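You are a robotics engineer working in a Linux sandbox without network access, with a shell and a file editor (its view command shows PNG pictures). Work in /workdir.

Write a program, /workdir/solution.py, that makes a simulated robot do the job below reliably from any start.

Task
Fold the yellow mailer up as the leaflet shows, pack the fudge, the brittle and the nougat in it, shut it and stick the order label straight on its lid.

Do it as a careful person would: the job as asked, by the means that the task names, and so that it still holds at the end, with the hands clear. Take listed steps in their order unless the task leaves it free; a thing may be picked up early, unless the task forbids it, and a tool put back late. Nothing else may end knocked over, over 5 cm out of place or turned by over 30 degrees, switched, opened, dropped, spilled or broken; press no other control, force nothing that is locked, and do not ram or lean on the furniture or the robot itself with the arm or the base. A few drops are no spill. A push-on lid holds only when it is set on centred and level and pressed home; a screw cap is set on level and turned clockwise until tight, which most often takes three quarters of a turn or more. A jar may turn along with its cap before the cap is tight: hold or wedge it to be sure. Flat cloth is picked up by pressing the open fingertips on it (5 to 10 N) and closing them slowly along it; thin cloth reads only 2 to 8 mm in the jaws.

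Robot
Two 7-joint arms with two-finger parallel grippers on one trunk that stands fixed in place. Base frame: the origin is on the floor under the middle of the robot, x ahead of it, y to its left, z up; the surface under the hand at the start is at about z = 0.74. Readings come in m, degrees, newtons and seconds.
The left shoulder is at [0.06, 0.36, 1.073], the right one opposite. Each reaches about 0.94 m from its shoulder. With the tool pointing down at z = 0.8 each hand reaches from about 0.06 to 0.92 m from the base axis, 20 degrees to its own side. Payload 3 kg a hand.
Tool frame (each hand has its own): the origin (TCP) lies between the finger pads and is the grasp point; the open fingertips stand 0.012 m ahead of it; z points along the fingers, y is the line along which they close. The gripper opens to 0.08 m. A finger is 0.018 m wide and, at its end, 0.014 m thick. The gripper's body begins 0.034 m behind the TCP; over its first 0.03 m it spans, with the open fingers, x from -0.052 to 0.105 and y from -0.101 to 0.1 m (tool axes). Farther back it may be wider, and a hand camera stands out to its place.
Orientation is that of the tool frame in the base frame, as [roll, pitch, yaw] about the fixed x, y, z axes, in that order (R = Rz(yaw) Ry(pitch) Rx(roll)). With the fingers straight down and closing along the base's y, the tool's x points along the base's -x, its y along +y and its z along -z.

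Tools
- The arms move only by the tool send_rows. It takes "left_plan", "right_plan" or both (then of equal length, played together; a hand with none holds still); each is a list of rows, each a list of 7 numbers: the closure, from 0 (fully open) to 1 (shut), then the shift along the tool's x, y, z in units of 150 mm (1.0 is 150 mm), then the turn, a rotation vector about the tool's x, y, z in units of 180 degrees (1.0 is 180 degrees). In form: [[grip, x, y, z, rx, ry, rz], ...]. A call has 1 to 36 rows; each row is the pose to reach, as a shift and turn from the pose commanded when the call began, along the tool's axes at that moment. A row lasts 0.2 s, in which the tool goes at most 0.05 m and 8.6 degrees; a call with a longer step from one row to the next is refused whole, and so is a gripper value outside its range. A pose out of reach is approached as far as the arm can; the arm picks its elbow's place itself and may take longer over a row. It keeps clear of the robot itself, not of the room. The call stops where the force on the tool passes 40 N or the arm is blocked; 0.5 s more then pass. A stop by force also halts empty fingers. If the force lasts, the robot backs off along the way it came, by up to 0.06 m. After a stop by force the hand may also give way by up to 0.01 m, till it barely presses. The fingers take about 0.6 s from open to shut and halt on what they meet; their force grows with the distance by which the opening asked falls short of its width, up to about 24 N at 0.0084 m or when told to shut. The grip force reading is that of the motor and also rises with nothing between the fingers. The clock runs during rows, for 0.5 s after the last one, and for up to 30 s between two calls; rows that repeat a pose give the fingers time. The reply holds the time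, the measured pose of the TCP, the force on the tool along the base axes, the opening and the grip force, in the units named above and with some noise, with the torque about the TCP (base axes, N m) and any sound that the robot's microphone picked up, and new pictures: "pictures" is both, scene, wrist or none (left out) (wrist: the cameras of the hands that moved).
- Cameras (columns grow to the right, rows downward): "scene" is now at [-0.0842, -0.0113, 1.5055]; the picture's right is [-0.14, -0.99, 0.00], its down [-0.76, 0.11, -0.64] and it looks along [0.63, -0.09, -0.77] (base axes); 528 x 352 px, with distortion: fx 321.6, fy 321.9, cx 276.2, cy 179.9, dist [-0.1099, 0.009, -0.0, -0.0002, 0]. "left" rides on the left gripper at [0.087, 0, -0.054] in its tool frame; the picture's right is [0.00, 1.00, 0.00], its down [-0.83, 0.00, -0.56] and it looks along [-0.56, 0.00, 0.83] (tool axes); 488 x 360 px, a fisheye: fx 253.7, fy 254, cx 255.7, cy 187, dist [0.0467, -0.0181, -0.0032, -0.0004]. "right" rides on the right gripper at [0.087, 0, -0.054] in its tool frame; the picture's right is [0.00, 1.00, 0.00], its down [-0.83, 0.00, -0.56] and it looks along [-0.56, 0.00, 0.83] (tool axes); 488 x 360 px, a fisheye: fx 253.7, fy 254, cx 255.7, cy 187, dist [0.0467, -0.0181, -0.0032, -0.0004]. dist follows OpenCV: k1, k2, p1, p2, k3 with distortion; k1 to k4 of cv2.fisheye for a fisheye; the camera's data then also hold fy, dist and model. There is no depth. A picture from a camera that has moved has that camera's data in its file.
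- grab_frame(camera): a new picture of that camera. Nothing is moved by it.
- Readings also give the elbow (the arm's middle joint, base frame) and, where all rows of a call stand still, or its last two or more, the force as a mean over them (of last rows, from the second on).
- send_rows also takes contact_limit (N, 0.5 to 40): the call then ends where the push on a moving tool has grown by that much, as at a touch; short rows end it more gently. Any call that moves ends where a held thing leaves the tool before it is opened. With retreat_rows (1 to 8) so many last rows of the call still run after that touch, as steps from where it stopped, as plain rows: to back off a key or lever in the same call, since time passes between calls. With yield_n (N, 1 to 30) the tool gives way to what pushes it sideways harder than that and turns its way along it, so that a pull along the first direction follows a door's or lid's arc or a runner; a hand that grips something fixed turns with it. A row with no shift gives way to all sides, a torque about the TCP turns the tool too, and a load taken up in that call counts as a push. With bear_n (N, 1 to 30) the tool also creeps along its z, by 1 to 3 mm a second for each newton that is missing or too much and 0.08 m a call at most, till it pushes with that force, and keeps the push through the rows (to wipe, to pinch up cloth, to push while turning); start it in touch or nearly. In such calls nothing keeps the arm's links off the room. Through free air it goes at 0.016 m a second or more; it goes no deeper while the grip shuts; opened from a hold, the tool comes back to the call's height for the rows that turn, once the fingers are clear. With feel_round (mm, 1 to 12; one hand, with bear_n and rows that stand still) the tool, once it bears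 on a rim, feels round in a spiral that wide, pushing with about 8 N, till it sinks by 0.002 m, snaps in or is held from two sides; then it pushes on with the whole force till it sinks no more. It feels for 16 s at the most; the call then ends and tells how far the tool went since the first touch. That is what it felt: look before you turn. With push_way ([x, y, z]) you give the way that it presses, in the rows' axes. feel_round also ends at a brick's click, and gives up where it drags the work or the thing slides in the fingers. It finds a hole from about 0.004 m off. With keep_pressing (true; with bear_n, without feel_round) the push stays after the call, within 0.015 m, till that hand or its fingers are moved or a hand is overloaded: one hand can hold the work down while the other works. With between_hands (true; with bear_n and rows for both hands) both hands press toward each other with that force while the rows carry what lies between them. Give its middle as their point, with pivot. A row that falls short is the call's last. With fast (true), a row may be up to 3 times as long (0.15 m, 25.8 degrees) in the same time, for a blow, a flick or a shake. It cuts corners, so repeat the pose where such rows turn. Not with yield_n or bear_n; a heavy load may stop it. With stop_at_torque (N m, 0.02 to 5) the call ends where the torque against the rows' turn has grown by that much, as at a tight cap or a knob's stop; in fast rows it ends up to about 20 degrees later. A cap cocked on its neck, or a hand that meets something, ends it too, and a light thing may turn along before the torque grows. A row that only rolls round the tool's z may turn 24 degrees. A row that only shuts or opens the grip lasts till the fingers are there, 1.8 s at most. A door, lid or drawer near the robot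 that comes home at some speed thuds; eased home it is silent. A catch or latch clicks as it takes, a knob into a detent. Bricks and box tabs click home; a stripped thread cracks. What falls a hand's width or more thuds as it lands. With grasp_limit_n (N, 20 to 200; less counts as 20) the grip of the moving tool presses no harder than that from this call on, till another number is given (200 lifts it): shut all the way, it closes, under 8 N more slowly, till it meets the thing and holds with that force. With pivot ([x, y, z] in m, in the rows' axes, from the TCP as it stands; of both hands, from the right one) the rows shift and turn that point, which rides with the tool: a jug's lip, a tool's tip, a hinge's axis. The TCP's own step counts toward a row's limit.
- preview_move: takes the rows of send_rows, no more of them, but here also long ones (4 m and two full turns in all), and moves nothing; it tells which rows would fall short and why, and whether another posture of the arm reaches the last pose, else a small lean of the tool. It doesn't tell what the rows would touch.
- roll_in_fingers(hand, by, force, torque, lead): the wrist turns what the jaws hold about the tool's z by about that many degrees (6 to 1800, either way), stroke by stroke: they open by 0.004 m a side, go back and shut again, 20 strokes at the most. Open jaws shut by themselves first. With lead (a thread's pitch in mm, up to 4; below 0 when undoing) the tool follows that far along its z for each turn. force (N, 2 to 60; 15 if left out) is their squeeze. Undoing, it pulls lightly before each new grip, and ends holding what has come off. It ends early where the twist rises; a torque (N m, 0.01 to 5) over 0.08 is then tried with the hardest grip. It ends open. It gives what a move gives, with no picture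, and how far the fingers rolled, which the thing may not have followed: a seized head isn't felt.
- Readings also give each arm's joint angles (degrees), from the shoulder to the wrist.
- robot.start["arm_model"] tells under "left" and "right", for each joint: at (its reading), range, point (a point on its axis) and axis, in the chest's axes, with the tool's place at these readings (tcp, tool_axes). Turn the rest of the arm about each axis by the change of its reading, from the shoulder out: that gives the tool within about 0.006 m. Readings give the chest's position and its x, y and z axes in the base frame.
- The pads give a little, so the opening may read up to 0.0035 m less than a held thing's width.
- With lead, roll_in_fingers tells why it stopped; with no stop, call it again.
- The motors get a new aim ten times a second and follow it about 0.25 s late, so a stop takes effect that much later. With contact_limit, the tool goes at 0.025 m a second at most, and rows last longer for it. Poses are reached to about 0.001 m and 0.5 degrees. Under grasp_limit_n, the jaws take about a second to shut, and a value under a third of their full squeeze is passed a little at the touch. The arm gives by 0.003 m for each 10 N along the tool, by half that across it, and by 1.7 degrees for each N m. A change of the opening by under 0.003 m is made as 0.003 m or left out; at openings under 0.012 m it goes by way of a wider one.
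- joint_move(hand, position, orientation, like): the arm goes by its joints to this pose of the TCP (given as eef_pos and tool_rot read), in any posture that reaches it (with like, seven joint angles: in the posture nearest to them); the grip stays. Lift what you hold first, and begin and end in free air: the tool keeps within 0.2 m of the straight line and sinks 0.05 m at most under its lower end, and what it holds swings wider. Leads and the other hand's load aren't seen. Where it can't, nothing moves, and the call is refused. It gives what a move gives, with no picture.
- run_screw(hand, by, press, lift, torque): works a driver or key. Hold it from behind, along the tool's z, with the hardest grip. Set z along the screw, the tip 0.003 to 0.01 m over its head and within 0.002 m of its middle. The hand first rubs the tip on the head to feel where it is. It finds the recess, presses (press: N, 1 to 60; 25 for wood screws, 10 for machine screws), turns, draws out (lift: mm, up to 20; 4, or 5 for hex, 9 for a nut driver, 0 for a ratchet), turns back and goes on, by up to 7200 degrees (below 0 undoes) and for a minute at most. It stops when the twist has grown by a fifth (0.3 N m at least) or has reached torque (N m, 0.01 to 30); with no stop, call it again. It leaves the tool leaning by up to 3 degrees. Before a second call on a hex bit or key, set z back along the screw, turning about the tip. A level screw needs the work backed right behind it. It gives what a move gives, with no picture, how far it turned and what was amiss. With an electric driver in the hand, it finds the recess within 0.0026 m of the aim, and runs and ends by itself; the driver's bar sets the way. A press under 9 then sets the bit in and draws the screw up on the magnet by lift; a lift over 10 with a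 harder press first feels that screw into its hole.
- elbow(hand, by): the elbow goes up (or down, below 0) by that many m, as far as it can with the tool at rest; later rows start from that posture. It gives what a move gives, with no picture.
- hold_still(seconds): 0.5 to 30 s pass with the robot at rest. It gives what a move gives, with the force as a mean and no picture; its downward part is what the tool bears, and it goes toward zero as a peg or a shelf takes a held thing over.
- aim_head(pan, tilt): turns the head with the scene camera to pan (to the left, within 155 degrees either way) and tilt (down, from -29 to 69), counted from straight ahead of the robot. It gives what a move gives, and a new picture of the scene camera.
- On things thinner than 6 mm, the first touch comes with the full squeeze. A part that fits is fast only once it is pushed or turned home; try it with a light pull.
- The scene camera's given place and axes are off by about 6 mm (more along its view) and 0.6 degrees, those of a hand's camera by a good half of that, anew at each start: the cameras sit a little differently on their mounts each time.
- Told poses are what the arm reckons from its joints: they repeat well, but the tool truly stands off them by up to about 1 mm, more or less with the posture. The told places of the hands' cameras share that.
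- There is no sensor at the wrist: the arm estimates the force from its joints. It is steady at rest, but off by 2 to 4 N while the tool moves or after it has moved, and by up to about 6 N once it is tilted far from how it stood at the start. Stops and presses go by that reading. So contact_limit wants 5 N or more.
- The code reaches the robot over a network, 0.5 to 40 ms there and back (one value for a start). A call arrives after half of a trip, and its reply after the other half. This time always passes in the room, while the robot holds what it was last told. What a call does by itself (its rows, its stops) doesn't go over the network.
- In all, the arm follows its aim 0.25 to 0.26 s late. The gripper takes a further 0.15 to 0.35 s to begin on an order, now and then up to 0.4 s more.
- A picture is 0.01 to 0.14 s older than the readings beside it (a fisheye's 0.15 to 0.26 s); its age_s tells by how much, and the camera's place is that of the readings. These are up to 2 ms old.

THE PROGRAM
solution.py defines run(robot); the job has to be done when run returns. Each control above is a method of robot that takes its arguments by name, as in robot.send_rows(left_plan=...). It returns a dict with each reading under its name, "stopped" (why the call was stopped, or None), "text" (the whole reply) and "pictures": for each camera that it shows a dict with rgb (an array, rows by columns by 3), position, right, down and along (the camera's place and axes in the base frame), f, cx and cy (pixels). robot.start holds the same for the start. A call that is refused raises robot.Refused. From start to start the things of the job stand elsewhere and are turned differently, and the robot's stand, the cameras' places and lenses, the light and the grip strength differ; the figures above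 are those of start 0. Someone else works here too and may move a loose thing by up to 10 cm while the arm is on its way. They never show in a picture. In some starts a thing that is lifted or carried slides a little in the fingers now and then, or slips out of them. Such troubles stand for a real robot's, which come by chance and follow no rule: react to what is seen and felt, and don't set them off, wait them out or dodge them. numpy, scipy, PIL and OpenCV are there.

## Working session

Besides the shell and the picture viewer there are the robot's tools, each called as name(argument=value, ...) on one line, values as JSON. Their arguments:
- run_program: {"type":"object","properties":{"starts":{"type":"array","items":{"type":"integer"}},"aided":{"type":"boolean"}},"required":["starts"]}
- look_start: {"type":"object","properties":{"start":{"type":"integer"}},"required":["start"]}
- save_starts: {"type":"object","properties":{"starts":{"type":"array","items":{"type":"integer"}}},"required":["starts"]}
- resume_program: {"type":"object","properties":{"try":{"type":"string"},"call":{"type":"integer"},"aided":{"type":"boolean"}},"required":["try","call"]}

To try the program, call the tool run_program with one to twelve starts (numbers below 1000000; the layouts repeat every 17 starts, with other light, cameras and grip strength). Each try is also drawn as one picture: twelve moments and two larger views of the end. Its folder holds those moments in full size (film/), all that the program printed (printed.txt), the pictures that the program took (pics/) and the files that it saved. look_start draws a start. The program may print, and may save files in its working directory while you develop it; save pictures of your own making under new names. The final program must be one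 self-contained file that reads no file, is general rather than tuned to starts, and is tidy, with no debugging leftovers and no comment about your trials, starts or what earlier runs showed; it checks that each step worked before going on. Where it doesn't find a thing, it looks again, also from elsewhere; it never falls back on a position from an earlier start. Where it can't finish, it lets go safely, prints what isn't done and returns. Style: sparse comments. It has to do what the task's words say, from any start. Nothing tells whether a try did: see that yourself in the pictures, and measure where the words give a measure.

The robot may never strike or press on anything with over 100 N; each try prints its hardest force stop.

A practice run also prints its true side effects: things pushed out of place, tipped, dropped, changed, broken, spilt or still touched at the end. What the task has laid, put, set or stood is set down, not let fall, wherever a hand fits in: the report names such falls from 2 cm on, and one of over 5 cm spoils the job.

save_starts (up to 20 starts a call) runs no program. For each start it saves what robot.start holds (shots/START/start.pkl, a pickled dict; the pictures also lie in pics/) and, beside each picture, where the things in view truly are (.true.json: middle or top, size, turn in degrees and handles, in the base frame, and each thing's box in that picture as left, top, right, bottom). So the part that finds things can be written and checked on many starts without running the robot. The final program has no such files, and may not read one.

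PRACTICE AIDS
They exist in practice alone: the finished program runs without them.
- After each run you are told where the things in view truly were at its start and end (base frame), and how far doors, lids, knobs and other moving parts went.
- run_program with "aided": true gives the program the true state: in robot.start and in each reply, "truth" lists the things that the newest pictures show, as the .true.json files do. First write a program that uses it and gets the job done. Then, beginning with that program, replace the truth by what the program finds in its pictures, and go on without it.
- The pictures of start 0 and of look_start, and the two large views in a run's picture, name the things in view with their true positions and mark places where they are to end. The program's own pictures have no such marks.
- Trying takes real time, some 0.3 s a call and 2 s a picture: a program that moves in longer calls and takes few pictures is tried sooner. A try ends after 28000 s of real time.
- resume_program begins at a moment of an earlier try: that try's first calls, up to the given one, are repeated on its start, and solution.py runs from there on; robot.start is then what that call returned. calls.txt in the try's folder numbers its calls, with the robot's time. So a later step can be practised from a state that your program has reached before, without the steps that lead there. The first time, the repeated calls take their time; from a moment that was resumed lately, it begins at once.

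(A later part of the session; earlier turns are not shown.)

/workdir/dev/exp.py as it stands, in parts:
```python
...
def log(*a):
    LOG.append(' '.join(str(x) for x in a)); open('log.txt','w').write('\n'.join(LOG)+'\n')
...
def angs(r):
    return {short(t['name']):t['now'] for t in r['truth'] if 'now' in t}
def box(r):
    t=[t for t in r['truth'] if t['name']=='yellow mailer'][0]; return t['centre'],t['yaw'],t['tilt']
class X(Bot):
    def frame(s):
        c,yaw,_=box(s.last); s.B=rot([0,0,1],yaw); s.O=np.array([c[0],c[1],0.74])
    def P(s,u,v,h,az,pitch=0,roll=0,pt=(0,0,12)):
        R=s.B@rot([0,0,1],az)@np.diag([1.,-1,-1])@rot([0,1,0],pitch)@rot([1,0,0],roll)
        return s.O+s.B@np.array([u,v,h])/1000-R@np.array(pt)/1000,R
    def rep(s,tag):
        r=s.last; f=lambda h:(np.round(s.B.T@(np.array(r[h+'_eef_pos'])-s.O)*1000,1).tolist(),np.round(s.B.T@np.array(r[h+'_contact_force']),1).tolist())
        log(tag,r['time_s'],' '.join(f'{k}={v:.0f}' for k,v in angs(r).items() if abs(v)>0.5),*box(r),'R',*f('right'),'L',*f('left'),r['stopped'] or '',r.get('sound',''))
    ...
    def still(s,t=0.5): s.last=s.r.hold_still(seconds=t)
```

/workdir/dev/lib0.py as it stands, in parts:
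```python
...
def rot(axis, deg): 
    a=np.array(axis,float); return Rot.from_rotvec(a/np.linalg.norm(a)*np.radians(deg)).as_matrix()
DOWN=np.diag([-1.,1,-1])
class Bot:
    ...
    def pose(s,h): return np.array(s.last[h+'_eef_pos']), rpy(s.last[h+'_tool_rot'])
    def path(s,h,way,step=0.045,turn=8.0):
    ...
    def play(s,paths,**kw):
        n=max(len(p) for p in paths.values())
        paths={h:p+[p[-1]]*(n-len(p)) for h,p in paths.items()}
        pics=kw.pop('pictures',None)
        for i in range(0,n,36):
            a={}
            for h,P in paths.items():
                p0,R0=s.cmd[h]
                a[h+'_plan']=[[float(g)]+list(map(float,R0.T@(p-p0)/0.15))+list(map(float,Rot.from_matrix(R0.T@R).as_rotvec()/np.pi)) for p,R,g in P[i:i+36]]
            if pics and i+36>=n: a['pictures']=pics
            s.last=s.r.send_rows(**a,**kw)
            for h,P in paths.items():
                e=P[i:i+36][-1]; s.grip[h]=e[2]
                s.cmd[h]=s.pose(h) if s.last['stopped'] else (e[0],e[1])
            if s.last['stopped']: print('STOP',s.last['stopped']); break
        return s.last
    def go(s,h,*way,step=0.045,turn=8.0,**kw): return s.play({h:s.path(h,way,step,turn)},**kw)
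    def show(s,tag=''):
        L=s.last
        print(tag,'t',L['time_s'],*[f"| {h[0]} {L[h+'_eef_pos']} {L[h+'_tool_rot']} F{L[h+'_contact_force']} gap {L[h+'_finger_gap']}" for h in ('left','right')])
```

run_program(starts=[3,14,6], aided=true)

```text
start 3: the program ran to its end; ended at 34 s after 19 calls; force stops 7, the hardest at 50 N; side effects: none; picture: runs/009_start3/film.png
truly, at the start (base frame, m): yellow mailer middle [0.605, 0.025, 0.741], turned -128.0 degrees; fudge middle [0.521, 0.269, 0.748], turned 133.0 degrees; yellow mailer inside top [0.608, 0.023, 0.743], turned -128.0 degrees; brittle middle [0.753, 0.376, 0.748], turned 63.0 degrees; nougat middle [0.67, 0.332, 0.748], turned 104.0 degrees; order label middle [0.496, -0.343, 0.815], turned -89.0 degrees; yellow mailer left front ear middle [0.61, 0.174, 0.741], turned to -0.0 degrees (shut 90.0, open 0.0); yellow mailer left inner wall middle [0.723, 0.178, 0.741], turned to 0.0 degrees (shut 90.0, open 0.0); yellow mailer left wall top middle [0.703, 0.153, 0.741], turned to 0.0 degrees (shut 90.0, open 0.0); label feeder middle [0.539, -0.343, 0.777], turned -89.0 degrees; yellow mailer left outer wall middle [0.683, 0.127, 0.741], turned to -0.0 degrees (shut 90.0, open 0.0); yellow mailer right back ear middle [0.6, -0.124, 0.741], turned to 0.0 degrees (shut 90.0, open 0.0); yellow mailer right lid wing middle [0.679, -0.169, 0.741], turned to 0.0 degrees (shut 90.0, open 0.0); yellow mailer right inner wall middle [0.487, -0.128, 0.741], turned to 0.0 degrees (shut 90.0, open 0.0); yellow mailer right wall top middle [0.507, -0.102, 0.741], turned to 0.0 degrees (shut 90.0, open 0.0); yellow mailer right outer wall middle [0.527, -0.076, 0.741], turned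 to -0.0 degrees (shut 90.0, open 0.0)
truly, at the end (base frame, m): yellow mailer middle [0.576, 0.015, 0.742], turned -123.0 degrees; fudge middle [0.521, 0.269, 0.748], turned 133.0 degrees; yellow mailer inside top [0.579, 0.012, 0.743], turned -123.0 degrees; brittle middle [0.753, 0.376, 0.748], turned 63.0 degrees; nougat middle [0.67, 0.332, 0.748], turned 104.0 degrees; order label middle [0.496, -0.343, 0.815], turned -89.0 degrees; yellow mailer front wall middle [0.501, 0.062, 0.742], turned to 0.0 degrees (shut 90.0, open 0.0); yellow mailer right front ear middle [0.437, -0.041, 0.742], turned to 0.2 degrees (shut 90.0, open 0.0); yellow mailer left outer wall middle [0.645, 0.122, 0.742], turned to 0.0 degrees (shut 90.0, open 0.0); yellow mailer back wall middle [0.651, -0.033, 0.742], turned to -0.0 degrees (shut 90.0, open 0.0); yellow mailer left back ear middle [0.714, 0.07, 0.742], turned to 0.0 degrees (shut 90.0, open 0.0); yellow mailer left wall top middle [0.662, 0.15, 0.742], turned to -0.0 degrees (shut 90.0, open 0.0); yellow mailer left front ear middle [0.567, 0.163, 0.742], turned to 0.1 degrees (shut 90.0, open 0.0); yellow mailer right outer wall middle [0.507, -0.093, 0.742], turned to 0.1 degrees (shut 90.0, open 0.0); yellow mailer left inner wall middle [0.68, 0.177, 0.742], turned to -0.0 degrees (shut 90.0, open 0.0); yellow mailer right wall top middle [0.489, -0.121, 0.742], turned to -0.0 degrees (shut 90.0, open 0.0)
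truly, parts that move: yellow mailer left front ear turns from 90 (shut) to 0 (open) degrees: -0 at the start, -0 to 0.1 on the way, 0.1 at the end; yellow mailer left inner wall turns from 90 (shut) to 0 (open) degrees: 0 at the start, 0 to 0 on the way, -0 at the end; yellow mailer left wall top turns from 90 (shut) to 0 (open) degrees: 0 at the start, 0 to 0 on the way, -0 at the end; yellow mailer left outer wall turns from 90 (shut) to 0 (open) degrees: -0 at the start, -0 to -0 on the way, 0 at the end; yellow mailer right back ear turns from 90 (shut) to 0 (open) degrees: 0 at the start, 0 to 0.1 on the way, 0.1 at the end; yellow mailer right lid wing turns from 90 (shut) to 0 (open) degrees: 0 at the start, 0 to 0 on the way, 0 at the end; yellow mailer right inner wall turns from 90 (shut) to 0 (open) degrees: 0 at the start, 0 to 0 on the way, 0 at the end; yellow mailer right wall top turns from 90 (shut) to 0 (open) degrees: 0 at the start, 0 to 0 on the way, -0 at the end
STOP stopped in row 5 (left hand): the force on the tool passed its limit at 40 N (the readings are from after the stop); the commanded pose is now the measured one
STOP stopped in row 12 (right hand): the force on the tool passed its limit at 40 N (the readings are from after the stop); the commanded pose is now the measured one
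STOP stopped in row 2 (right hand): the force on the tool passed its limit at 50 N (the readings are from after the stop); the commanded pose is now the measured one
STOP stopped in row 2 (right hand): the force on the tool passed its limit at 43 N (the readings are from after the stop); the commanded pose is now the measured one
STOP stopped in row 2 (right hand): the force on the tool passed its limit at 40 N (the readings are from after the stop); the commanded pose is now the measured one
STOP stopped in row 3 (right hand): the force on the tool passed its limit at 40 N (the readings are from after the stop); the commanded pose is now the measured one
STOP stopped in row 6 (right hand): the force on the tool passed its limit at 40 N (the readings are from after the stop); the commanded pose is now the measured one

start 14: the program ran to its end; ended at 16 s after 11 calls; force stops 0; side effects: none; picture: runs/009_start14/film.png
truly, at the start (base frame, m): yellow mailer middle [0.534, 0.005, 0.741], turned -74.0 degrees; fudge middle [0.683, 0.345, 0.748], turned 5.0 degrees; yellow mailer inside top [0.538, 0.006, 0.743], turned -74.0 degrees; brittle middle [0.585, 0.244, 0.748], turned -4.0 degrees; nougat middle [0.494, 0.308, 0.748], turned -106.0 degrees; order label middle [0.578, -0.385, 0.815], turned -61.0 degrees; yellow mailer right front ear middle [0.483, -0.136, 0.741], turned to -0.0 degrees (shut 90.0, open 0.0); yellow mailer right outer wall middle [0.569, -0.118, 0.741], turned to -0.0 degrees (shut 90.0, open 0.0); yellow mailer right wall top middle [0.578, -0.15, 0.741], turned to 0.0 degrees (shut 90.0, open 0.0); yellow mailer right inner wall middle [0.587, -0.181, 0.741], turned to 0.0 degrees (shut 90.0, open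 0.0); yellow mailer left inner wall middle [0.481, 0.191, 0.741], turned to 0.0 degrees (shut 90.0, open 0.0); yellow mailer left back ear middle [0.585, 0.145, 0.741], turned to 0.0 degrees (shut 90.0, open 0.0); yellow mailer left wall top middle [0.49, 0.159, 0.741], turned to 0.0 degrees (shut 90.0, open 0.0); yellow mailer front wall middle [0.449, -0.019, 0.741], turned to 0.0 degrees (shut 90.0, open 0.0); yellow mailer right back ear middle [0.651, -0.088, 0.741], turned to 0.0 degrees (shut 90.0, open 0.0); yellow mailer left lid wing middle [0.674, 0.158, 0.741], turned to 0.0 degrees (shut 90.0, open 0.0)
truly, at the end (base frame, m): yellow mailer middle [0.543, 0.008, 0.742], turned -73.0 degrees; fudge middle [0.683, 0.345, 0.748], turned 5.0 degrees; yellow mailer inside top [0.547, 0.009, 0.743], turned -73.0 degrees; brittle middle [0.585, 0.244, 0.748], turned -4.0 degrees; nougat middle [0.494, 0.308, 0.748], turned -106.0 degrees; order label middle [0.578, -0.385, 0.815], turned -61.0 degrees; yellow mailer front wall middle [0.458, -0.017, 0.742], turned to 0.6 degrees (shut 90.0, open 0.0); yellow mailer right front ear middle [0.494, -0.133, 0.742], turned to 0.0 degrees (shut 90.0, open 0.0); yellow mailer right outer wall middle [0.579, -0.115, 0.742], turned to 0.0 degrees (shut 90.0, open 0.0); yellow mailer right wall top middle [0.589, -0.146, 0.742], turned to -0.0 degrees (shut 90.0, open 0.0); yellow mailer left front ear middle [0.425, 0.099, 0.742], turned to 0.0 degrees (shut 90.0, open 0.0); yellow mailer right inner wall middle [0.598, -0.177, 0.742], turned to 0.0 degrees (shut 90.0, open 0.0); yellow mailer back wall middle [0.628, 0.033, 0.742], turned to -0.0 degrees (shut 90.0, open 0.0); yellow mailer right back ear middle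 [0.661, -0.083, 0.742], turned to 0.0 degrees (shut 90.0, open 0.0); yellow mailer left outer wall middle [0.506, 0.131, 0.742], turned to 0.0 degrees (shut 90.0, open 0.0); yellow mailer left wall top middle [0.497, 0.162, 0.742], turned to 0.0 degrees (shut 90.0, open 0.0)
truly, parts that move: yellow mailer right front ear turns from 90 (shut) to 0 (open) degrees: -0 at the start, -0 to -0 on the way, 0 at the end; yellow mailer right outer wall turns from 90 (shut) to 0 (open) degrees: -0 at the start, -0 to -0 on the way, 0 at the end; yellow mailer right wall top turns from 90 (shut) to 0 (open) degrees: 0 at the start, 0 to 0 on the way, -0 at the end; yellow mailer right inner wall turns from 90 (shut) to 0 (open) degrees: 0 at the start, 0 to 0 on the way, 0 at the end; yellow mailer left inner wall turns from 90 (shut) to 0 (open) degrees: 0 at the start, 0 to 0 on the way, 0 at the end; yellow mailer left back ear turns from 90 (shut) to 0 (open) degrees: 0 at the start, 0 to 0 on the way, 0 at the end; yellow mailer left wall top turns from 90 (shut) to 0 (open) degrees: 0 at the start, 0 to 0 on the way, 0 at the end; yellow mailer front wall turns from 90 (shut) to 0 (open) degrees: 0 at the start, 0 to 4.7 on the way, 0.6 at the end

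start 6: the program ran to its end; ended at 17 s after 14 calls; force stops 0; side effects: none; picture: runs/009_start6/film.png
truly, at the start (base frame, m): yellow mailer middle [0.479, -0.021, 0.741], turned -76.0 degrees; fudge middle [0.636, 0.371, 0.748], turned 168.0 degrees; yellow mailer inside top [0.483, -0.02, 0.743], turned -76.0 degrees; brittle middle [0.42, 0.389, 0.748], turned 137.0 degrees; nougat middle [0.687, 0.223, 0.748], turned -11.0 degrees; order label middle [0.699, -0.276, 0.815], turned -83.0 degrees; yellow mailer right outer wall middle [0.51, -0.145, 0.741], turned to -0.0 degrees (shut 90.0, open 0.0); yellow mailer right wall top middle [0.518, -0.177, 0.741], turned to 0.0 degrees (shut 90.0, open 0.0); yellow mailer right back ear middle [0.593, -0.117, 0.741], turned to 0.0 degrees (shut 90.0, open 0.0); yellow mailer right inner wall middle [0.526, -0.209, 0.741], turned to 0.0 degrees (shut 90.0, open 0.0); yellow mailer right front ear middle [0.424, -0.16, 0.741], turned to -0.0 degrees (shut 90.0, open 0.0); yellow mailer back wall middle [0.565, 0.0, 0.741], turned to -0.0 degrees (shut 90.0, open 0.0); yellow mailer front wall middle [0.394, -0.043, 0.741], turned to 0.0 degrees (shut 90.0, open 0.0); yellow mailer right lid wing middle [0.677, -0.084, 0.741], turned to 0.0 degrees (shut 90.0, open 0.0); yellow mailer lid middle [0.649, 0.022, 0.741], turned to -0.0 degrees (shut 90.0, open 0.0); yellow mailer left outer wall middle [0.448, 0.103, 0.741], turned to -0.0 degrees (shut 90.0, open 0.0)
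truly, at the end (base frame, m): yellow mailer middle [0.477, 0.001, 0.742], turned -77.0 degrees; fudge middle [0.636, 0.371, 0.748], turned 168.0 degrees; yellow mailer inside top [0.48, 0.002, 0.743], turned -77.0 degrees; brittle middle [0.42, 0.389, 0.748], turned 137.0 degrees; nougat middle [0.687, 0.223, 0.748], turned -11.0 degrees; order label middle [0.699, -0.276, 0.815], turned -83.0 degrees; yellow mailer right inner wall middle [0.521, -0.187, 0.742], turned to 0.4 degrees (shut 90.0, open 0.0); yellow mailer right wall top middle [0.513, -0.156, 0.742], turned to 0.2 degrees (shut 90.0, open 0.0); yellow mailer right outer wall middle [0.506, -0.124, 0.742], turned to -0.0 degrees (shut 90.0, open 0.0); yellow mailer right back ear middle [0.589, -0.097, 0.742], turned to 0.0 degrees (shut 90.0, open 0.0); yellow mailer right front ear middle [0.419, -0.137, 0.742], turned to 0.0 degrees (shut 90.0, open 0.0); yellow mailer right lid wing middle [0.673, -0.065, 0.742], turned to 0.0 degrees (shut 90.0, open 0.0); yellow mailer front wall middle [0.391, -0.02, 0.742], turned to 0.0 degrees (shut 90.0, open 0.0); yellow mailer back wall middle [0.563, 0.021, 0.742], turned to -0.0 degrees (shut 90.0, open 0.0); label feeder middle [0.742, -0.271, 0.777], turned -83.0 degrees; yellow mailer lid middle [0.647, 0.041, 0.742], turned to 0.0 degrees (shut 90.0, open 0.0)
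truly, parts that move: yellow mailer right outer wall turns from 90 (shut) to 0 (open) degrees: -0 at the start, -0 to -0 on the way, -0 at the end; yellow mailer right wall top turns from 90 (shut) to 0 (open) degrees: 0 at the start, 0 to 12.5 on the way, 0.2 at the end; yellow mailer right back ear turns from 90 (shut) to 0 (open) degrees: 0 at the start, 0 to 0 on the way, 0 at the end; yellow mailer right inner wall turns from 90 (shut) to 0 (open) degrees: 0 at the start, -0.3 to 12.8 on the way, 0.4 at the end; yellow mailer right front ear turns from 90 (shut) to 0 (open) degrees: -0 at the start, -0 to -0 on the way, 0 at the end; yellow mailer back wall turns from 90 (shut) to 0 (open) degrees: -0 at the start, -0 to -0 on the way, -0 at the end; yellow mailer front wall turns from 90 (shut) to 0 (open) degrees: 0 at the start, 0 to 0 on the way, 0 at the end; yellow mailer right lid wing turns from 90 (shut) to 0 (open) degrees: 0 at the start, 0 to 0 on the way, 0 at the end
```

```bash
cd /workdir; for d in $(ls -d runs/* | tail -3); do echo $d; cat $d/log.txt | cut -c1-200; done
```

```text
runs/009_start14
1798472350.9999814
edge 5.7  [0.535, 0.005, 0.742] -74.0 0 R [45.2, -84.3, 15.6] [0.6, -1.7, 3.4] L [-388.6, 76.1, 310.2] [-1.3, -1.6, -1.9]  
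press 6.6  [0.535, 0.005, 0.742] -74.0 0 R [45.2, -83.9, 13.9] [2.2, -5.5, 18.1] L [-388.6, 75.9, 310.3] [-1.0, -1.9, -1.8]  
squeeze 7.7  [0.539, 0.007, 0.742] -74.0 0 R [44.7, -83.0, 13.8] [1.3, -4.0, 17.2] L [-388.6, 75.9, 310.3] [-0.5, -1.4, -1.5]  
0.0604 2.1 [0.01, -0.26, 0.07]
up2 8.7 fw=3 [0.539, 0.007, 0.741] -74.0 0 R [45.0, -82.3, 15.6] [1.0, -2.4, 13.2] L [-388.6, 75.9, 310.3] [-0.4, -1.1, -1.5]  
0.0604 1.4 [0.12, -0.61, 0.13]
up4 9.6 fw=5 [0.539, 0.007, 0.741] -74.0 0 R [44.6, -82.0, 16.7] [0.7, -3.3, 12.4] L [-388.5, 75.9, 310.3] [-0.5, -0.5, -2.0]  
0.0604 1.6 [0.09, -0.54, 0.03]
up8 10.6 fw=1 [0.539, 0.007, 0.741] -74.0 0 R [44.8, -80.0, 19.7] [1.4, -0.1, 10.7] L [-388.7, 76.0, 310.2] [-0.7, -0.9, -2.0]  
0.0597 0.1 [0.01, -0.49, 0.04]
open 12.6 fw=1 [0.543, 0.008, 0.742] -73.0 0 R [44.3, -80.6, 20.9] [-1.4, -0.5, 0.8] L [-388.7, 76.2, 310.1] [-0.9, -1.8, -1.6]  
off 13.5 fw=1 [0.543, 0.008, 0.742] -73.0 0 R [45.5, -75.8, 86.9] [-0.7, 0.6, -0.8] L [-388.6, 76.1, 310.1] [-0.2, -1.3, -1.8]  
wait 16.1 fw=1 [0.543, 0.008, 0.742] -73.0 0 R [45.1, -75.3, 87.1] [-0.3, 0.6, -0.9] L [-388.6, 76.2, 310.1] [0.2, -1.2, -1.9]  
1798472410.178393
runs/009_start3
1798472351.7855492
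press 5.2  [0.605, 0.025, 0.741] -128.0 0 R [382.3, 38.6, 260.3] [-0.6, -1.2, -0.3] L [-54.6, 2.5, 15.3] [-1.4, -2.7, 3.9]  
dragged 6.6  [0.575, 0.015, 0.741] -122.0 0 R [290.0, -79.9, 260.2] [0.4, 0.3, 0.9] L [-68.9, 100.5, 15.2] [-2.6, 0.0, 1.9] stopped in row 5 (left hand): the force on the tool passed its limit at 40 N
hold 9.7  [0.575, 0.015, 0.741] -122.0 0 R [359.9, 18.5, 260.3] [-1.4, 1.0, 0.8] L [-49.2, 3.3, 16.6] [-0.8, -3.2, 9.4]  
under 12.7  [0.575, 0.015, 0.742] -122.0 0 R [54.1, -149.7, 20.3] [8.5, 9.7, 15.8] L [-49.1, 3.6, 17.0] [-1.3, 0.0, -0.4] stopped in row 12 (right hand): the force on the tool passed its limit at 40 N
a 13.5  [0.575, 0.015, 0.741] -122.0 0 R [52.8, -154.1, 18.4] [2.7, -1.6, 6.9] L [-49.3, 3.6, 16.8] [-1.5, -1.5, 3.6] stopped in row 2 (right hand): the force on the tool passed its limit at 50 N (the
b 14.4  [0.576, 0.015, 0.742] -123.0 0 R [53.8, -150.2, 19.5] [2.8, 0.2, 9.6] L [-49.2, 3.9, 16.8] [-2.1, -0.2, 0.8] stopped in row 2 (right hand): the force on the tool passed its limit at 43 N (the 
c 15.3  [0.576, 0.014, 0.742] -123.0 0 R [53.8, -146.3, 19.3] [-0.2, -1.6, 4.9] L [-49.2, 3.4, 16.8] [-1.5, -0.3, 0.6] stopped in row 2 (right hand): the force on the tool passed its limit at 40 N (th
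off 16.4  [0.576, 0.014, 0.742] -123.0 0 R [54.3, -143.9, 18.9] [1.5, 1.7, 5.1] L [-49.2, 3.4, 16.9] [-1.4, -0.4, 0.1] stopped in row 3 (right hand): the force on the tool passed its limit at 40 N (th
60 18.6  [0.576, 0.014, 0.742] -123.0 0 R [56.1, -100.2, 41.5] [-0.6, -1.0, 3.4] L [-49.3, 3.4, 16.8] [-1.5, -0.7, 0.1]  
off 19.7  [0.576, 0.014, 0.742] -123.0 0 R [56.1, -121.7, 18.7] [5.7, 15.1, 26.6] L [-49.2, 3.4, 16.9] [-2.1, -0.6, -0.9]  
push90 21.2  [0.576, 0.014, 0.742] -123.0 0 R [55.8, -79.1, 48.2] [0.3, -1.1, 1.6] L [-49.2, 3.3, 16.9] [-1.8, -0.3, -0.8]  
off 22.5  [0.576, 0.015, 0.742] -123.0 0 R [55.9, -122.3, 18.7] [7.8, 14.8, 26.1] L [-49.1, 3.4, 17.0] [-2.1, -0.2, -1.0]  
push115 24.4  [0.576, 0.015, 0.742] -123.0 0 R [56.4, -61.4, 44.5] [2.0, 0.7, 4.6] L [-49.3, 3.4, 16.9] [-1.8, 0.1, -0.7]  
off 25.9  [0.576, 0.015, 0.742] -123.0 0 R [55.6, -123.1, 18.8] [4.5, 11.1, 25.6] L [-49.2, 3.4, 17.0] [-2.0, -0.7, 0.2]  
push140 28.2  [0.576, 0.015, 0.742] -123.0 0 R [55.8, -46.8, 33.8] [0.4, -0.0, 5.4] L [-49.3, 3.4, 16.9] [-1.8, -0.7, 0.4]  
off 30.2  [0.576, 0.015, 0.742] -123.0 0 R [56.7, -122.8, 19.1] [3.5, 1.5, 9.9] L [-49.3, 3.5, 17.1] [-1.4, -1.1, 0.9] stopped in row 6 (right hand): the force on the tool passed its limit at 40 N (th
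wait 33.7  [0.576, 0.015, 0.742] -123.0 0 R [56.7, -122.8, 19.1] [3.9, 1.1, 10.2] L [-49.2, 3.4, 16.9] [-1.4, -0.9, 0.7]  
runs/009_start6
1798472350.9451118
edge 3.8  [0.479, -0.019, 0.742] -76.0 0 R [185.2, 0.2, 15.3] [0.3, -0.9, 0.7] L [-403.2, 122.3, 309.8] [1.0, 0.0, -0.7]  
press 4.7  [0.479, -0.018, 0.742] -76.0 0 R [184.7, 0.8, 13.7] [1.1, -5.1, 18.3] L [-403.4, 122.0, 309.9] [0.3, 0.7, -0.6]  
squeeze 5.6 rwt=1 [0.479, -0.016, 0.742] -76.0 0 R [185.0, 1.0, 13.7] [0.4, -4.2, 17.0] L [-403.4, 122.0, 309.9] [0.3, 0.7, -0.8]  
0.0645 3.1 [0.27, 0.02, 0.02]
up2 6.5 riw=2 rwt=2 [0.479, -0.016, 0.741] -76.0 0 R [184.2, 0.6, 15.5] [1.2, -3.5, 14.4] L [-403.3, 122.0, 309.9] [0.1, 0.3, -0.6]  
0.0644 2.3 [0.62, 0.09, 0.09]
up4 7.4 riw=3 rwt=3 [0.479, -0.016, 0.741] -76.0 0 R [183.7, 0.6, 17.0] [2.4, -2.4, 11.1] L [-403.2, 122.1, 309.9] [-0.2, 0.5, -0.7]  
0.0643 2.3 [0.42, 0.2, -0.02]
up8 8.3 riw=5 rwt=6 [0.479, -0.016, 0.741] -76.0 0 R [182.5, 0.8, 19.6] [1.6, -1.8, 9.4] L [-403.2, 122.2, 309.8] [-0.0, 0.3, -0.7]  
0.0642 2.2 [0.56, 0.04, -0.02]
up14 9.7 riw=10 rwt=9 [0.479, -0.016, 0.741] -76.0 0 R [180.3, 1.1, 24.2] [2.8, -3.2, 9.1] L [-403.3, 122.1, 309.9] [-0.2, 0.5, -1.0]  
0.0622 8.8 [0.44, -0.15, -0.07]
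up20 10.7 riw=13 rwt=12 [0.479, -0.015, 0.741] -76.0 0 R [177.0, 0.9, 28.4] [2.7, -2.5, 9.3] L [-403.1, 122.1, 309.8] [-0.2, 0.4, -1.0]  
0.0613 5.0 [0.54, -0.11, 0.07]
up28 11.6  [0.478, -0.009, 0.741] -76.0 0 R [171.9, 0.8, 32.6] [0.3, -1.5, 7.2] L [-403.2, 122.2, 309.8] [-0.3, 0.3, -0.8]  
0.0568 0.1 [0.11, -0.14, -0.03]
open 13.5  [0.477, 0.0, 0.742] -77.0 0 R [172.8, 2.0, 36.9] [3.9, -1.1, 10.4] L [-403.1, 122.2, 309.9] [-0.0, 0.3, -0.7]  
off 14.4  [0.477, 0.001, 0.742] -77.0 0 R [175.4, -0.8, 88.2] [-1.0, 0.6, -0.7] L [-403.2, 122.5, 309.7] [1.0, -0.5, -0.7]  
wait 16.9  [0.477, 0.001, 0.742] -77.0 0 R [175.5, 0.2, 88.2] [-1.0, 0.0, -0.8] L [-403.1, 122.3, 309.7] [0.8, -0.6, -0.6]  
1798472423.1872814
```

```bash
cd /workdir; cat > dev/e8.py <<'E'
def run(robot):
    b=X(robot); b.frame(); P=b.P; rep=b.rep
    yaw=box(b.last)[1]
    if yaw==-98: tgt,tyaw,edge_x,H,off=(0.385,0.04),-90,0.31,59,0
    else: tgt,tyaw,edge_x,H,off=(0.50,0.10),-90,0.33,98,-90
    b.B=b.B@rot([0,0,1],-off if off else 0)
    if off and b.B[0,1]<0: b.B=b.B@rot([0,0,1],180)
    v0=-H+61
    b.play({'left':b.path('left',[P(-40,v0,100,180)]),'right':b.path('right',[([0.35,-0.3,1.0],rot([0,0,1],90)@DOWN,1.0)])})
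    b.go('left',P(-40,v0,10,180),P(-40,v0,3,180),P(-40,v0,1,180)); rep('press')
    b.B=rot([0,0,1],tyaw); b.O=np.array([*tgt,0.74])
    for k in range(4):
        b.go('left',P(-40,v0,1,180),step=0.005,turn=1); rep('dragged')
        if not b.last['stopped']: break
    b.go('left',P(-40,v0,20,180))
    c,y,_=box(b.last); b.O=np.array([c[0],c[1],0.74]); b.B=rot([0,0,1],(y+90+45)%90-45-90)
    def lean(az,a,d):
        R=P(0,0,0,az,1,0)[1]; return a*np.sign(-(b.B.T@R)[:2,2]@np.array(d))
    pl=lean(180,20,(-1,0)); pr=lean(0,20,(1,0)); u0=45 if not off else 35
    v0=-H+85
    b.go('left',P(-u0,v0,8,180,pl,0,(9,0,12)),P(-u0,v0,3,180,pl,0,(9,0,12)),P(-u0,v0,-3,180,pl,0,(9,0,12))); rep('hold')
    s=np.sign((b.B.T@P(0,0,0,0)[1])[1,1])
    sg=np.sign((b.B.T@P(0,0,0,0,0,1)[1])[1,2])
    def Q(v,h,a=30): return P(u0,v,h,0,pr,sg*a,pt=(0,s*14,12))
    def arc(a,r=42): return Q(-H-r*np.cos(np.radians(a))-1.5*np.sin(np.radians(a)),1.5+r*np.sin(np.radians(a))-1.5*np.cos(np.radians(a)),30)
    if not off:
        b.go('right',Q(-135,80),Q(-135,-8),Q(-113,-8),pictures='wrist'); rep('under')
        b.go('right',Q(-112,-3),Q(-111,2)); rep('a')
        b.go('right',Q(-110,6),Q(-108,11)); rep('b')
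        b.go('right',Q(-106,15),Q(-103,20)); rep('c')
        b.go('right',Q(-113,-3),step=0.01); rep('off')
        b.go('right',Q(-109,11),Q(-103,20),arc(45),arc(60),step=0.01); rep('60')
        b.go('right',Q(-111,6),step=0.01); rep('off')
        for a in (90,115,140):
            b.go('right',Q(-104,20),*[arc(x) for x in range(45,a,15)],arc(a),step=0.02); rep('push%d'%a)
            b.go('right',*[arc(x) for x in range(a-20,30,-20)],Q(-111,6),step=0.02); rep('off')
    else:
        b.go('right',Q(-240,80),Q(-240,-8),Q(-214,-8),pictures='wrist'); rep('under')
        b.go('right',Q(-212,0),Q(-208,10),step=0.005); rep('a')
        b.go('right',Q(-203,20),Q(-195,30),step=0.005); rep('b')
        b.go('right',Q(-180,40),Q(-165,45),step=0.005); rep('c')
        b.go('right',Q(-150,42),step=0.005); rep('d')
        b.go('right',Q(-125,42),step=0.005); rep('e')
        b.go('right',Q(-100,42),step=0.005); rep('f')
        b.go('right',Q(-125,35),Q(-160,25),Q(-200,20),step=0.01); rep('off')
    b.still(3); rep('wait')
E
cat dev/lib0.py dev/exp.py dev/e8.py > solution.py
```

```text
(no output)
```

run_program(starts=[1,8], aided=true)

```text
start 1: the program ran to its end; ended at 37 s after 19 calls; force stops 0; side effects: sw box is still touched; sw box back is still touched; picture: runs/010_start1/film.png
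truly, at the start (base frame, m): yellow mailer middle [0.448, 0.045, 0.741], turned -98.0 degrees; fudge middle [0.524, 0.357, 0.748], turned -118.0 degrees; yellow mailer inside top [0.452, 0.044, 0.743], turned -98.0 degrees; brittle middle [0.658, 0.246, 0.748], turned -119.0 degrees; nougat middle [0.367, 0.327, 0.748], turned 128.0 degrees; order label middle [0.411, -0.335, 0.815], turned -90.0 degrees; yellow mailer left inner wall middle [0.474, 0.236, 0.741], turned to 0.0 degrees (shut 90.0, open 0.0); yellow mailer left wall top middle [0.47, 0.204, 0.741], turned to 0.0 degrees (shut 90.0, open 0.0); yellow mailer left outer wall middle [0.466, 0.172, 0.741], turned to -0.0 degrees (shut 90.0, open 0.0); yellow mailer left back ear middle [0.551, 0.153, 0.741], turned to 0.0 degrees (shut 90.0, open 0.0); yellow mailer right lid wing middle [0.609, -0.087, 0.741], turned to 0.0 degrees (shut 90.0, open 0.0); yellow mailer right back ear middle [0.519, -0.087, 0.741], turned to 0.0 degrees (shut 90.0, open 0.0); yellow mailer left front ear middle [0.378, 0.176, 0.741], turned to -0.0 degrees (shut 90.0, open 0.0); yellow mailer lid middle [0.622, 0.021, 0.741], turned to -0.0 degrees (shut 90.0, open 0.0); yellow mailer left lid wing middle [0.638, 0.129, 0.741], turned to 0.0 degrees (shut 90.0, open 0.0); yellow mailer tuck flap middle [0.705, 0.01, 0.741], turned to -0.0 degrees (shut 90.0, open 0.0)
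truly, at the end (base frame, m): yellow mailer middle [0.42, 0.041, 0.741], turned -94.0 degrees; fudge middle [0.524, 0.357, 0.748], turned -118.0 degrees; yellow mailer inside top [0.424, 0.041, 0.743], turned -94.0 degrees; brittle middle [0.658, 0.246, 0.748], turned -119.0 degrees; nougat middle [0.367, 0.327, 0.748], turned 128.0 degrees; order label middle [0.411, -0.335, 0.815], turned -90.0 degrees; yellow mailer back wall middle [0.508, 0.035, 0.741], turned to -0.0 degrees (shut 90.0, open 0.0); yellow mailer front wall middle [0.332, 0.047, 0.741], turned to 0.0 degrees (shut 90.0, open 0.0); yellow mailer left outer wall middle [0.428, 0.169, 0.742], turned to 0.0 degrees (shut 90.0, open 0.0); yellow mailer left back ear middle [0.515, 0.156, 0.742], turned to 0.0 degrees (shut 90.0, open 0.0); yellow mailer right front ear middle [0.325, -0.074, 0.742], turned to 0.0 degrees (shut 90.0, open 0.0); yellow mailer left wall top middle [0.431, 0.202, 0.742], turned to -0.0 degrees (shut 90.0, open 0.0); yellow mailer left front ear middle [0.341, 0.168, 0.742], turned to 0.0 degrees (shut 90.0, open 0.0); yellow mailer lid middle [0.595, 0.029, 0.741], turned to 0.0 degrees (shut 90.0, open 0.0); yellow mailer left inner wall middle [0.433, 0.234, 0.742], turned to -0.0 degrees (shut 90.0, open 0.0); yellow mailer left lid wing middle [0.603, 0.138, 0.742], turned to 0.0 degrees (shut 90.0, open 0.0)
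truly, parts that move: yellow mailer left inner wall turns from 90 (shut) to 0 (open) degrees: 0 at the start, 0 to 0 on the way, -0 at the end; yellow mailer left wall top turns from 90 (shut) to 0 (open) degrees: 0 at the start, 0 to 0 on the way, -0 at the end; yellow mailer left outer wall turns from 90 (shut) to 0 (open) degrees: -0 at the start, -0 to -0 on the way, 0 at the end; yellow mailer left back ear turns from 90 (shut) to 0 (open) degrees: 0 at the start, 0 to 0 on the way, 0 at the end; yellow mailer right lid wing turns from 90 (shut) to 0 (open) degrees: 0 at the start, 0 to 0 on the way, 0 at the end; yellow mailer right back ear turns from 90 (shut) to 0 (open) degrees: 0 at the start, 0 to 0 on the way, 0 at the end; yellow mailer left front ear turns from 90 (shut) to 0 (open) degrees: -0 at the start, -0 to -0 on the way, 0 at the end; yellow mailer lid turns from 90 (shut) to 0 (open) degrees: -0 at the start, -0 to -0 on the way, 0 at the end

start 8: the program ran to its end; ended at 30 s after 14 calls; force stops 0; side effects: sw box is still touched; picture: runs/010_start8/film.png
truly, at the start (base frame, m): yellow mailer middle [0.556, 0.114, 0.741], turned 174.0 degrees; fudge middle [0.411, 0.294, 0.748], turned 172.0 degrees; yellow mailer inside top [0.556, 0.11, 0.743], turned 174.0 degrees; brittle middle [0.407, 0.403, 0.748], turned -26.0 degrees; nougat middle [0.603, 0.367, 0.748], turned -37.0 degrees; order label middle [0.624, -0.232, 0.815], turned -113.0 degrees; yellow mailer right lid wing middle [0.429, -0.05, 0.741], turned to 0.0 degrees (shut 90.0, open 0.0); yellow mailer lid middle [0.537, -0.061, 0.741], turned to -0.0 degrees (shut 90.0, open 0.0); yellow mailer tuck flap middle [0.528, -0.144, 0.741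], turned to -0.0 degrees (shut 90.0, open 0.0); yellow mailer back wall middle [0.546, 0.025, 0.741], turned to -0.0 degrees (shut 90.0, open 0.0); yellow mailer right back ear middle [0.426, 0.04, 0.741], turned to 0.0 degrees (shut 90.0, open 0.0); yellow mailer left lid wing middle [0.645, -0.074, 0.741], turned to 0.0 degrees (shut 90.0, open 0.0); yellow mailer right outer wall middle [0.429, 0.127, 0.741], turned to -0.0 degrees (shut 90.0, open 0.0); yellow mailer left back ear middle [0.667, 0.014, 0.741], turned to 0.0 degrees (shut 90.0, open 0.0); yellow mailer right wall top middle [0.396, 0.131, 0.741], turned to 0.0 degrees (shut 90.0, open 0.0); yellow mailer right inner wall middle [0.364, 0.134, 0.741], turned to 0.0 degrees (shut 90.0, open 0.0)
truly, at the end (base frame, m): yellow mailer middle [0.531, 0.106, 0.741], turned 179.0 degrees; fudge middle [0.411, 0.294, 0.748], turned 172.0 degrees; yellow mailer inside top [0.531, 0.102, 0.743], turned 179.0 degrees; brittle middle [0.407, 0.403, 0.748], turned -26.0 degrees; nougat middle [0.603, 0.367, 0.748], turned -37.0 degrees; order label middle [0.624, -0.232, 0.815], turned -113.0 degrees; yellow mailer front wall middle [0.533, 0.194, 0.742], turned to 0.0 degrees (shut 90.0, open 0.0); yellow mailer right inner wall middle [0.338, 0.111, 0.742], turned to 0.0 degrees (shut 90.0, open 0.0); yellow mailer right wall top middle [0.37, 0.11, 0.742], turned to 0.0 degrees (shut 90.0, open 0.0); yellow mailer right outer wall middle [0.403, 0.109, 0.742], turned to 0.0 degrees (shut 90.0, open 0.0); yellow mailer back wall middle [0.528, 0.017, 0.741], turned to -0.0 degrees (shut 90.0, open 0.0); yellow mailer right front ear middle [0.412, 0.196, 0.742], turned to 0.0 degrees (shut 90.0, open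 0.0); yellow mailer right back ear middle [0.407, 0.022, 0.742], turned to 0.0 degrees (shut 90.0, open 0.0); yellow mailer left outer wall middle [0.659, 0.102, 0.742], turned to 0.0 degrees (shut 90.0, open 0.0); yellow mailer left front ear middle [0.654, 0.19, 0.742], turned to 0.0 degrees (shut 90.0, open 0.0); yellow mailer left wall top middle [0.692, 0.102, 0.742], turned to -0.0 degrees (shut 90.0, open 0.0)
truly, parts that move: yellow mailer right lid wing turns from 90 (shut) to 0 (open) degrees: 0 at the start, 0 to 0 on the way, 0 at the end; yellow mailer lid turns from 90 (shut) to 0 (open) degrees: -0 at the start, -0 to -0 on the way, -0 at the end; yellow mailer tuck flap turns from 90 (shut) to 0 (open) degrees: -0 at the start, -0 to -0 on the way, -0 at the end; yellow mailer back wall turns from 90 (shut) to 0 (open) degrees: -0 at the start, -0 to -0 on the way, -0 at the end; yellow mailer right back ear turns from 90 (shut) to 0 (open) degrees: 0 at the start, 0 to 0 on the way, 0 at the end; yellow mailer left lid wing turns from 90 (shut) to 0 (open) degrees: 0 at the start, 0 to 0 on the way, 0 at the end; yellow mailer right outer wall turns from 90 (shut) to 0 (open) degrees: -0 at the start, -0 to -0 on the way, 0 at the end; yellow mailer left back ear turns from 90 (shut) to 0 (open) degrees: 0 at the start, 0 to 0 on the way, 0 at the end
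```

```bash
cd /workdir; for d in $(ls -d runs/* | tail -2); do echo $d; cat $d/log.txt | cut -c1-200; done
```

```text
runs/010_start1
press 4.5  [0.448, 0.045, 0.741] -98.0 0 R [355.6, -49.0, 260.0] [1.0, 0.5, -1.0] L [-39.8, 2.7, 15.2] [0.2, -2.1, 2.7]  
dragged 7.8  [0.42, 0.041, 0.741] -94.0 0 R [340.2, -35.0, 259.9] [1.4, 0.6, -1.1] L [-40.2, 2.2, 15.3] [-1.1, 2.2, 4.6]  
hold 10.1  [0.42, 0.041, 0.741] -94.0 0 R [345.2, -46.2, 260.0] [0.4, 0.2, -0.6] L [-40.1, 27.0, 17.2] [-1.1, -0.8, 14.5]  
under 14.3  [0.42, 0.041, 0.741] -94.0 0 R [46.4, -153.2, 25.5] [2.4, 0.1, 0.0] L [-40.1, 27.0, 17.2] [-0.8, -0.4, 14.5]  
a 15.2  [0.42, 0.041, 0.741] -94.0 0 R [46.5, -151.5, 35.2] [2.5, 1.8, -0.4] L [-40.1, 27.0, 17.2] [-0.9, -0.4, 14.3]  
b 16.2  [0.42, 0.041, 0.741] -94.0 0 R [46.7, -148.7, 44.7] [2.0, 1.3, -1.4] L [-40.1, 27.0, 17.2] [-1.1, -0.6, 14.4]  
c 17.1  [0.42, 0.041, 0.741] -94.0 0 R [46.3, -143.1, 53.3] [1.5, 0.3, -0.7] L [-40.1, 27.0, 17.2] [-1.1, -0.5, 14.2]  
off 18.2  [0.42, 0.041, 0.741] -94.0 0 R [46.3, -152.8, 30.3] [2.7, -1.0, -0.1] L [-40.1, 27.0, 17.2] [-0.9, 0.2, 13.3]  
60 20.4  [0.42, 0.041, 0.741] -94.0 0 R [46.5, -121.4, 71.0] [5.2, 0.9, -2.7] L [-40.1, 27.0, 17.2] [-1.1, -0.5, 14.3]  
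off 21.9  [0.42, 0.041, 0.741] -94.0 0 R [46.7, -150.8, 40.0] [5.1, 1.6, -0.9] L [-40.1, 27.0, 17.2] [-1.1, -0.2, 14.2]  
push90 23.8  [0.42, 0.041, 0.741] -94.0 0 R [46.7, -100.7, 76.7] [3.4, 0.4, 0.1] L [-40.1, 27.0, 17.2] [-0.8, -0.4, 14.3]  
off 25.1  [0.42, 0.041, 0.741] -94.0 0 R [46.9, -151.5, 39.5] [3.8, 0.8, -1.6] L [-40.1, 27.0, 17.2] [-0.4, -0.0, 13.9]  
push115 27.4  [0.42, 0.041, 0.741] -94.0 0 R [46.2, -83.1, 73.9] [3.5, 1.5, -1.3] L [-40.1, 27.0, 17.2] [-1.2, -0.5, 14.4]  
off 29.1  [0.42, 0.041, 0.741] -94.0 0 R [46.3, -151.4, 39.5] [1.5, 1.5, 0.3] L [-40.1, 27.0, 17.2] [-0.9, -0.2, 14.0]  
push140 31.8  [0.42, 0.041, 0.741] -94.0 0 R [47.0, -68.2, 63.4] [2.9, 2.5, -0.5] L [-40.1, 27.0, 17.2] [-1.0, -0.5, 14.2]  
off 33.8  [0.42, 0.041, 0.741] -94.0 0 R [46.5, -151.3, 38.9] [3.3, 0.3, -0.7] L [-40.1, 27.0, 17.2] [-0.8, -0.1, 13.9]  
wait 37.3  [0.42, 0.041, 0.741] -94.0 0 R [46.6, -151.1, 39.2] [3.4, 0.3, -0.8] L [-40.1, 27.0, 17.2] [-1.1, -0.3, 14.2]  
runs/010_start8
press 4.6  [0.556, 0.114, 0.741] 174.0 0 R [433.3, -162.3, 259.8] [1.2, 0.3, 2.8] L [-39.5, -36.3, 15.2] [-1.7, -2.2, 6.3]  
dragged 7.8  [0.531, 0.106, 0.741] 179.0 0 R [399.9, -150.7, 259.8] [1.1, 0.1, 2.7] L [-39.9, -36.9, 15.3] [-3.1, 0.0, 6.4]  
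hold 10.1  [0.531, 0.106, 0.741] 179.0 0 R [408.9, -174.6, 259.8] [0.9, 0.7, 2.8] L [-30.0, -13.0, 17.4] [-1.3, -6.1, 14.7]  
under 13.4  [0.531, 0.106, 0.741] 179.0 0 R [35.6, -258.5, 17.4] [1.4, 1.2, 1.8] L [-30.0, -12.9, 17.4] [-0.4, -6.0, 14.6]  
a 15.0  [0.531, 0.106, 0.741] 179.0 0 R [36.3, -252.4, 35.5] [3.0, 1.0, 1.1] L [-30.0, -12.9, 17.4] [-0.9, -5.5, 13.9]  
b 16.7  [0.531, 0.106, 0.741] 179.0 0 R [36.5, -238.7, 55.3] [2.6, -0.7, 0.0] L [-30.0, -12.9, 17.4] [-0.6, -5.8, 14.5]  
c 18.8  [0.531, 0.106, 0.741] 179.0 0 R [36.5, -209.2, 69.7] [2.0, -0.5, 1.4] L [-30.0, -12.9, 17.4] [-0.9, -5.9, 14.9]  
d 20.2  [0.531, 0.106, 0.741] 179.0 0 R [36.5, -194.1, 67.4] [1.2, -1.7, 2.4] L [-29.9, -12.8, 17.4] [-0.6, -5.7, 14.5]  
e 21.9  [0.531, 0.106, 0.741] 179.0 0 R [35.9, -169.3, 67.3] [1.0, -1.3, 1.6] L [-29.9, -12.8, 17.4] [-0.6, -5.6, 14.3]  
f 23.6  [0.531, 0.106, 0.741] 179.0 0 R [36.5, -144.3, 67.2] [1.6, -1.1, 1.1] L [-29.9, -12.8, 17.4] [-0.8, -5.5, 14.2]  
off 26.5  [0.531, 0.106, 0.741] 179.0 0 R [36.3, -244.2, 45.2] [1.2, 1.3, 0.0] L [-29.9, -12.8, 17.4] [-0.7, -5.2, 14.2]  
wait 30.1  [0.531, 0.106, 0.741] 179.0 0 R [36.6, -244.2, 45.1] [1.3, 1.3, -0.1] L [-29.9, -12.8, 17.4] [-0.6, -5.2, 14.2]  
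```

```bash
cd /workdir; python3 - <<'E'
s=open('dev/lib0.py').read()
s=s.replace("""                s.cmd[h]=s.pose(h) if s.last['stopped'] else (e[0],e[1])
            if s.last['stopped']: print('STOP',s.last['stopped']); break""","""                s.cmd[h]=s.pose(h) if s.last['stopped'] else (e[0],e[1])
            for l in s.last['text'].split('\\n'):
                if not l.startswith(('left','right','time_s','chest','head','stopped')):
                    log('   NOTE',l[:300])
                    for h in paths:
                        if np.linalg.norm(s.pose(h)[0]-s.cmd[h][0])>0.012: s.cmd[h]=s.pose(h)
            if s.last['stopped']: break""")
open('dev/lib0.py','w').write(s)
E
cat > dev/e9.py <<'E'
def run(robot):
    b=X(robot); b.frame(); P=b.P; rep=b.rep
    yaw=box(b.last)[1]
    # local frame: the panel lies toward -v, hinge at v=-H
    if yaw==-74: H,L,lp,ls=59,58.5,55,-60
    else:
        H,L,lp,ls=157,62.5,38,-40; b.B=b.B@rot([0,0,1],90)
    def ori(az,lean,up):
        R=b.B@rot([0,1,0],lean)@rot([1,0,0],up)@rot([0,0,1],az)@np.diag([1.,-1,-1]); return R
    def T(u,v,h,R,pt): # pt given along local u, v, and tool z
        s=np.sign((b.B.T@R)[1,1]); sx=np.sign((b.B.T@R)[0,0])
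        return b.O+b.B@np.array([u,v,h])/1000-R@np.array([sx*pt[0],s*pt[1],pt[2]])/1000,R
    pin,sco=('right','left')
    def Q(d,h,up,pt): return T(lp,-H-d,h,ori(0,0,-up),pt)
    W=L+12; g=1-W/80; Bi=(0,-W/2,12); Ao=(0,W/2+14,12)
    lean=-15 if yaw==-74 else -22
    def S(v,h,a=38): return T(ls,v,h,ori(180,lean,a),(-9,-40,12))
    b.play({pin:b.path(pin,[(*Q(L+5,100,-4,Bi),g)]),sco:b.path(sco,[S(-H-L-30,150)] if yaw==-74 else [([0.45,0.1,1.1],DOWN)])})
    b.go(pin,Q(L+5,20,-4,Bi),Q(L+5,5,-4,Bi),pictures='wrist')
    b.go(pin,Q(L+5,1.0,-4,Bi),Q(L+2,1.0,-4,Bi),Q(L-0.5,1.0,-4,Bi)); rep('edge')
    b.go(pin,Q(L-0.5,-2,-2.5,Bi),Q(L-0.5,-6,-1.5,Bi)); rep('press')
    b.go(pin,(None,None,g+3.3/80)); rep('squeeze'); log(b.last['right_finger_gap'],b.last['right_grip_force'],b.last['right_ft_torque'])
    for k,ups in enumerate(((0,2),(3,5),(7,9),(11,14))):
        b.go(pin,*[(*Q(-26.5,-5.5,up,Ao),g+(3.3+3.1*(k>0))/80) for up in ups]); rep('up%d'%ups[-1]); log(b.last['right_finger_gap'],b.last['right_grip_force'],b.last['right_ft_torque'])
    if max(angs(b.last).values())<5: return
    e=-H-L
    b.go(sco,S(e-20,60),S(e-20,9.6),S(e+1,9.6),S(e+6,9.6),S(e+8,13)); rep('scoop')
    b.go(pin,(None,None,g-3/80)); rep('open')
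    b.go(pin,Q(-26.5,60,14,Ao)); rep('off')
    H2=59 if yaw==-74 else 98
    hold=lambda h:T(lp,-H2+22,h,ori(0,12,0),(9,-40,12))
    b.go(pin,(*hold(60),0.0),hold(10),hold(3),hold(-3)); rep('hold')
    def arc(a,r=42): return S(-H2-r*np.cos(np.radians(a))-1.5*np.sin(np.radians(a)),1.5+r*np.sin(np.radians(a))-1.5*np.cos(np.radians(a)),float(np.clip(80-a,0,38)))
    if yaw==-74:
        b.go(sco,S(e+14,20),step=0.005); rep('30')
        b.go(sco,S(e+6,10),step=0.005); rep('off')
        for a in (60,90,115,140):
            b.go(sco,S(e+14,20),*[arc(x) for x in range(45,a,15)],arc(a),step=0.02); rep('push%d'%a)
            b.go(sco,*[arc(x) for x in range(a-20,30,-20)],S(e+6,10),step=0.02); rep('off')
    else:
        b.go(sco,S(e+20,25),S(e+40,40),step=0.005); rep('a')
        b.go(sco,S(e+70,40),step=0.005); rep('b')
        b.go(sco,arc(60),step=0.005); rep('c')
        b.go(sco,arc(75),arc(90),step=0.005); rep('d')
        b.go(sco,arc(60),S(e+70,30),S(e+30,12),S(e+8,10),step=0.01); rep('off')
    b.still(3); rep('wait')
E
cat dev/lib0.py dev/exp.py dev/e9.py > solution.py
```

```text
(no output)
```

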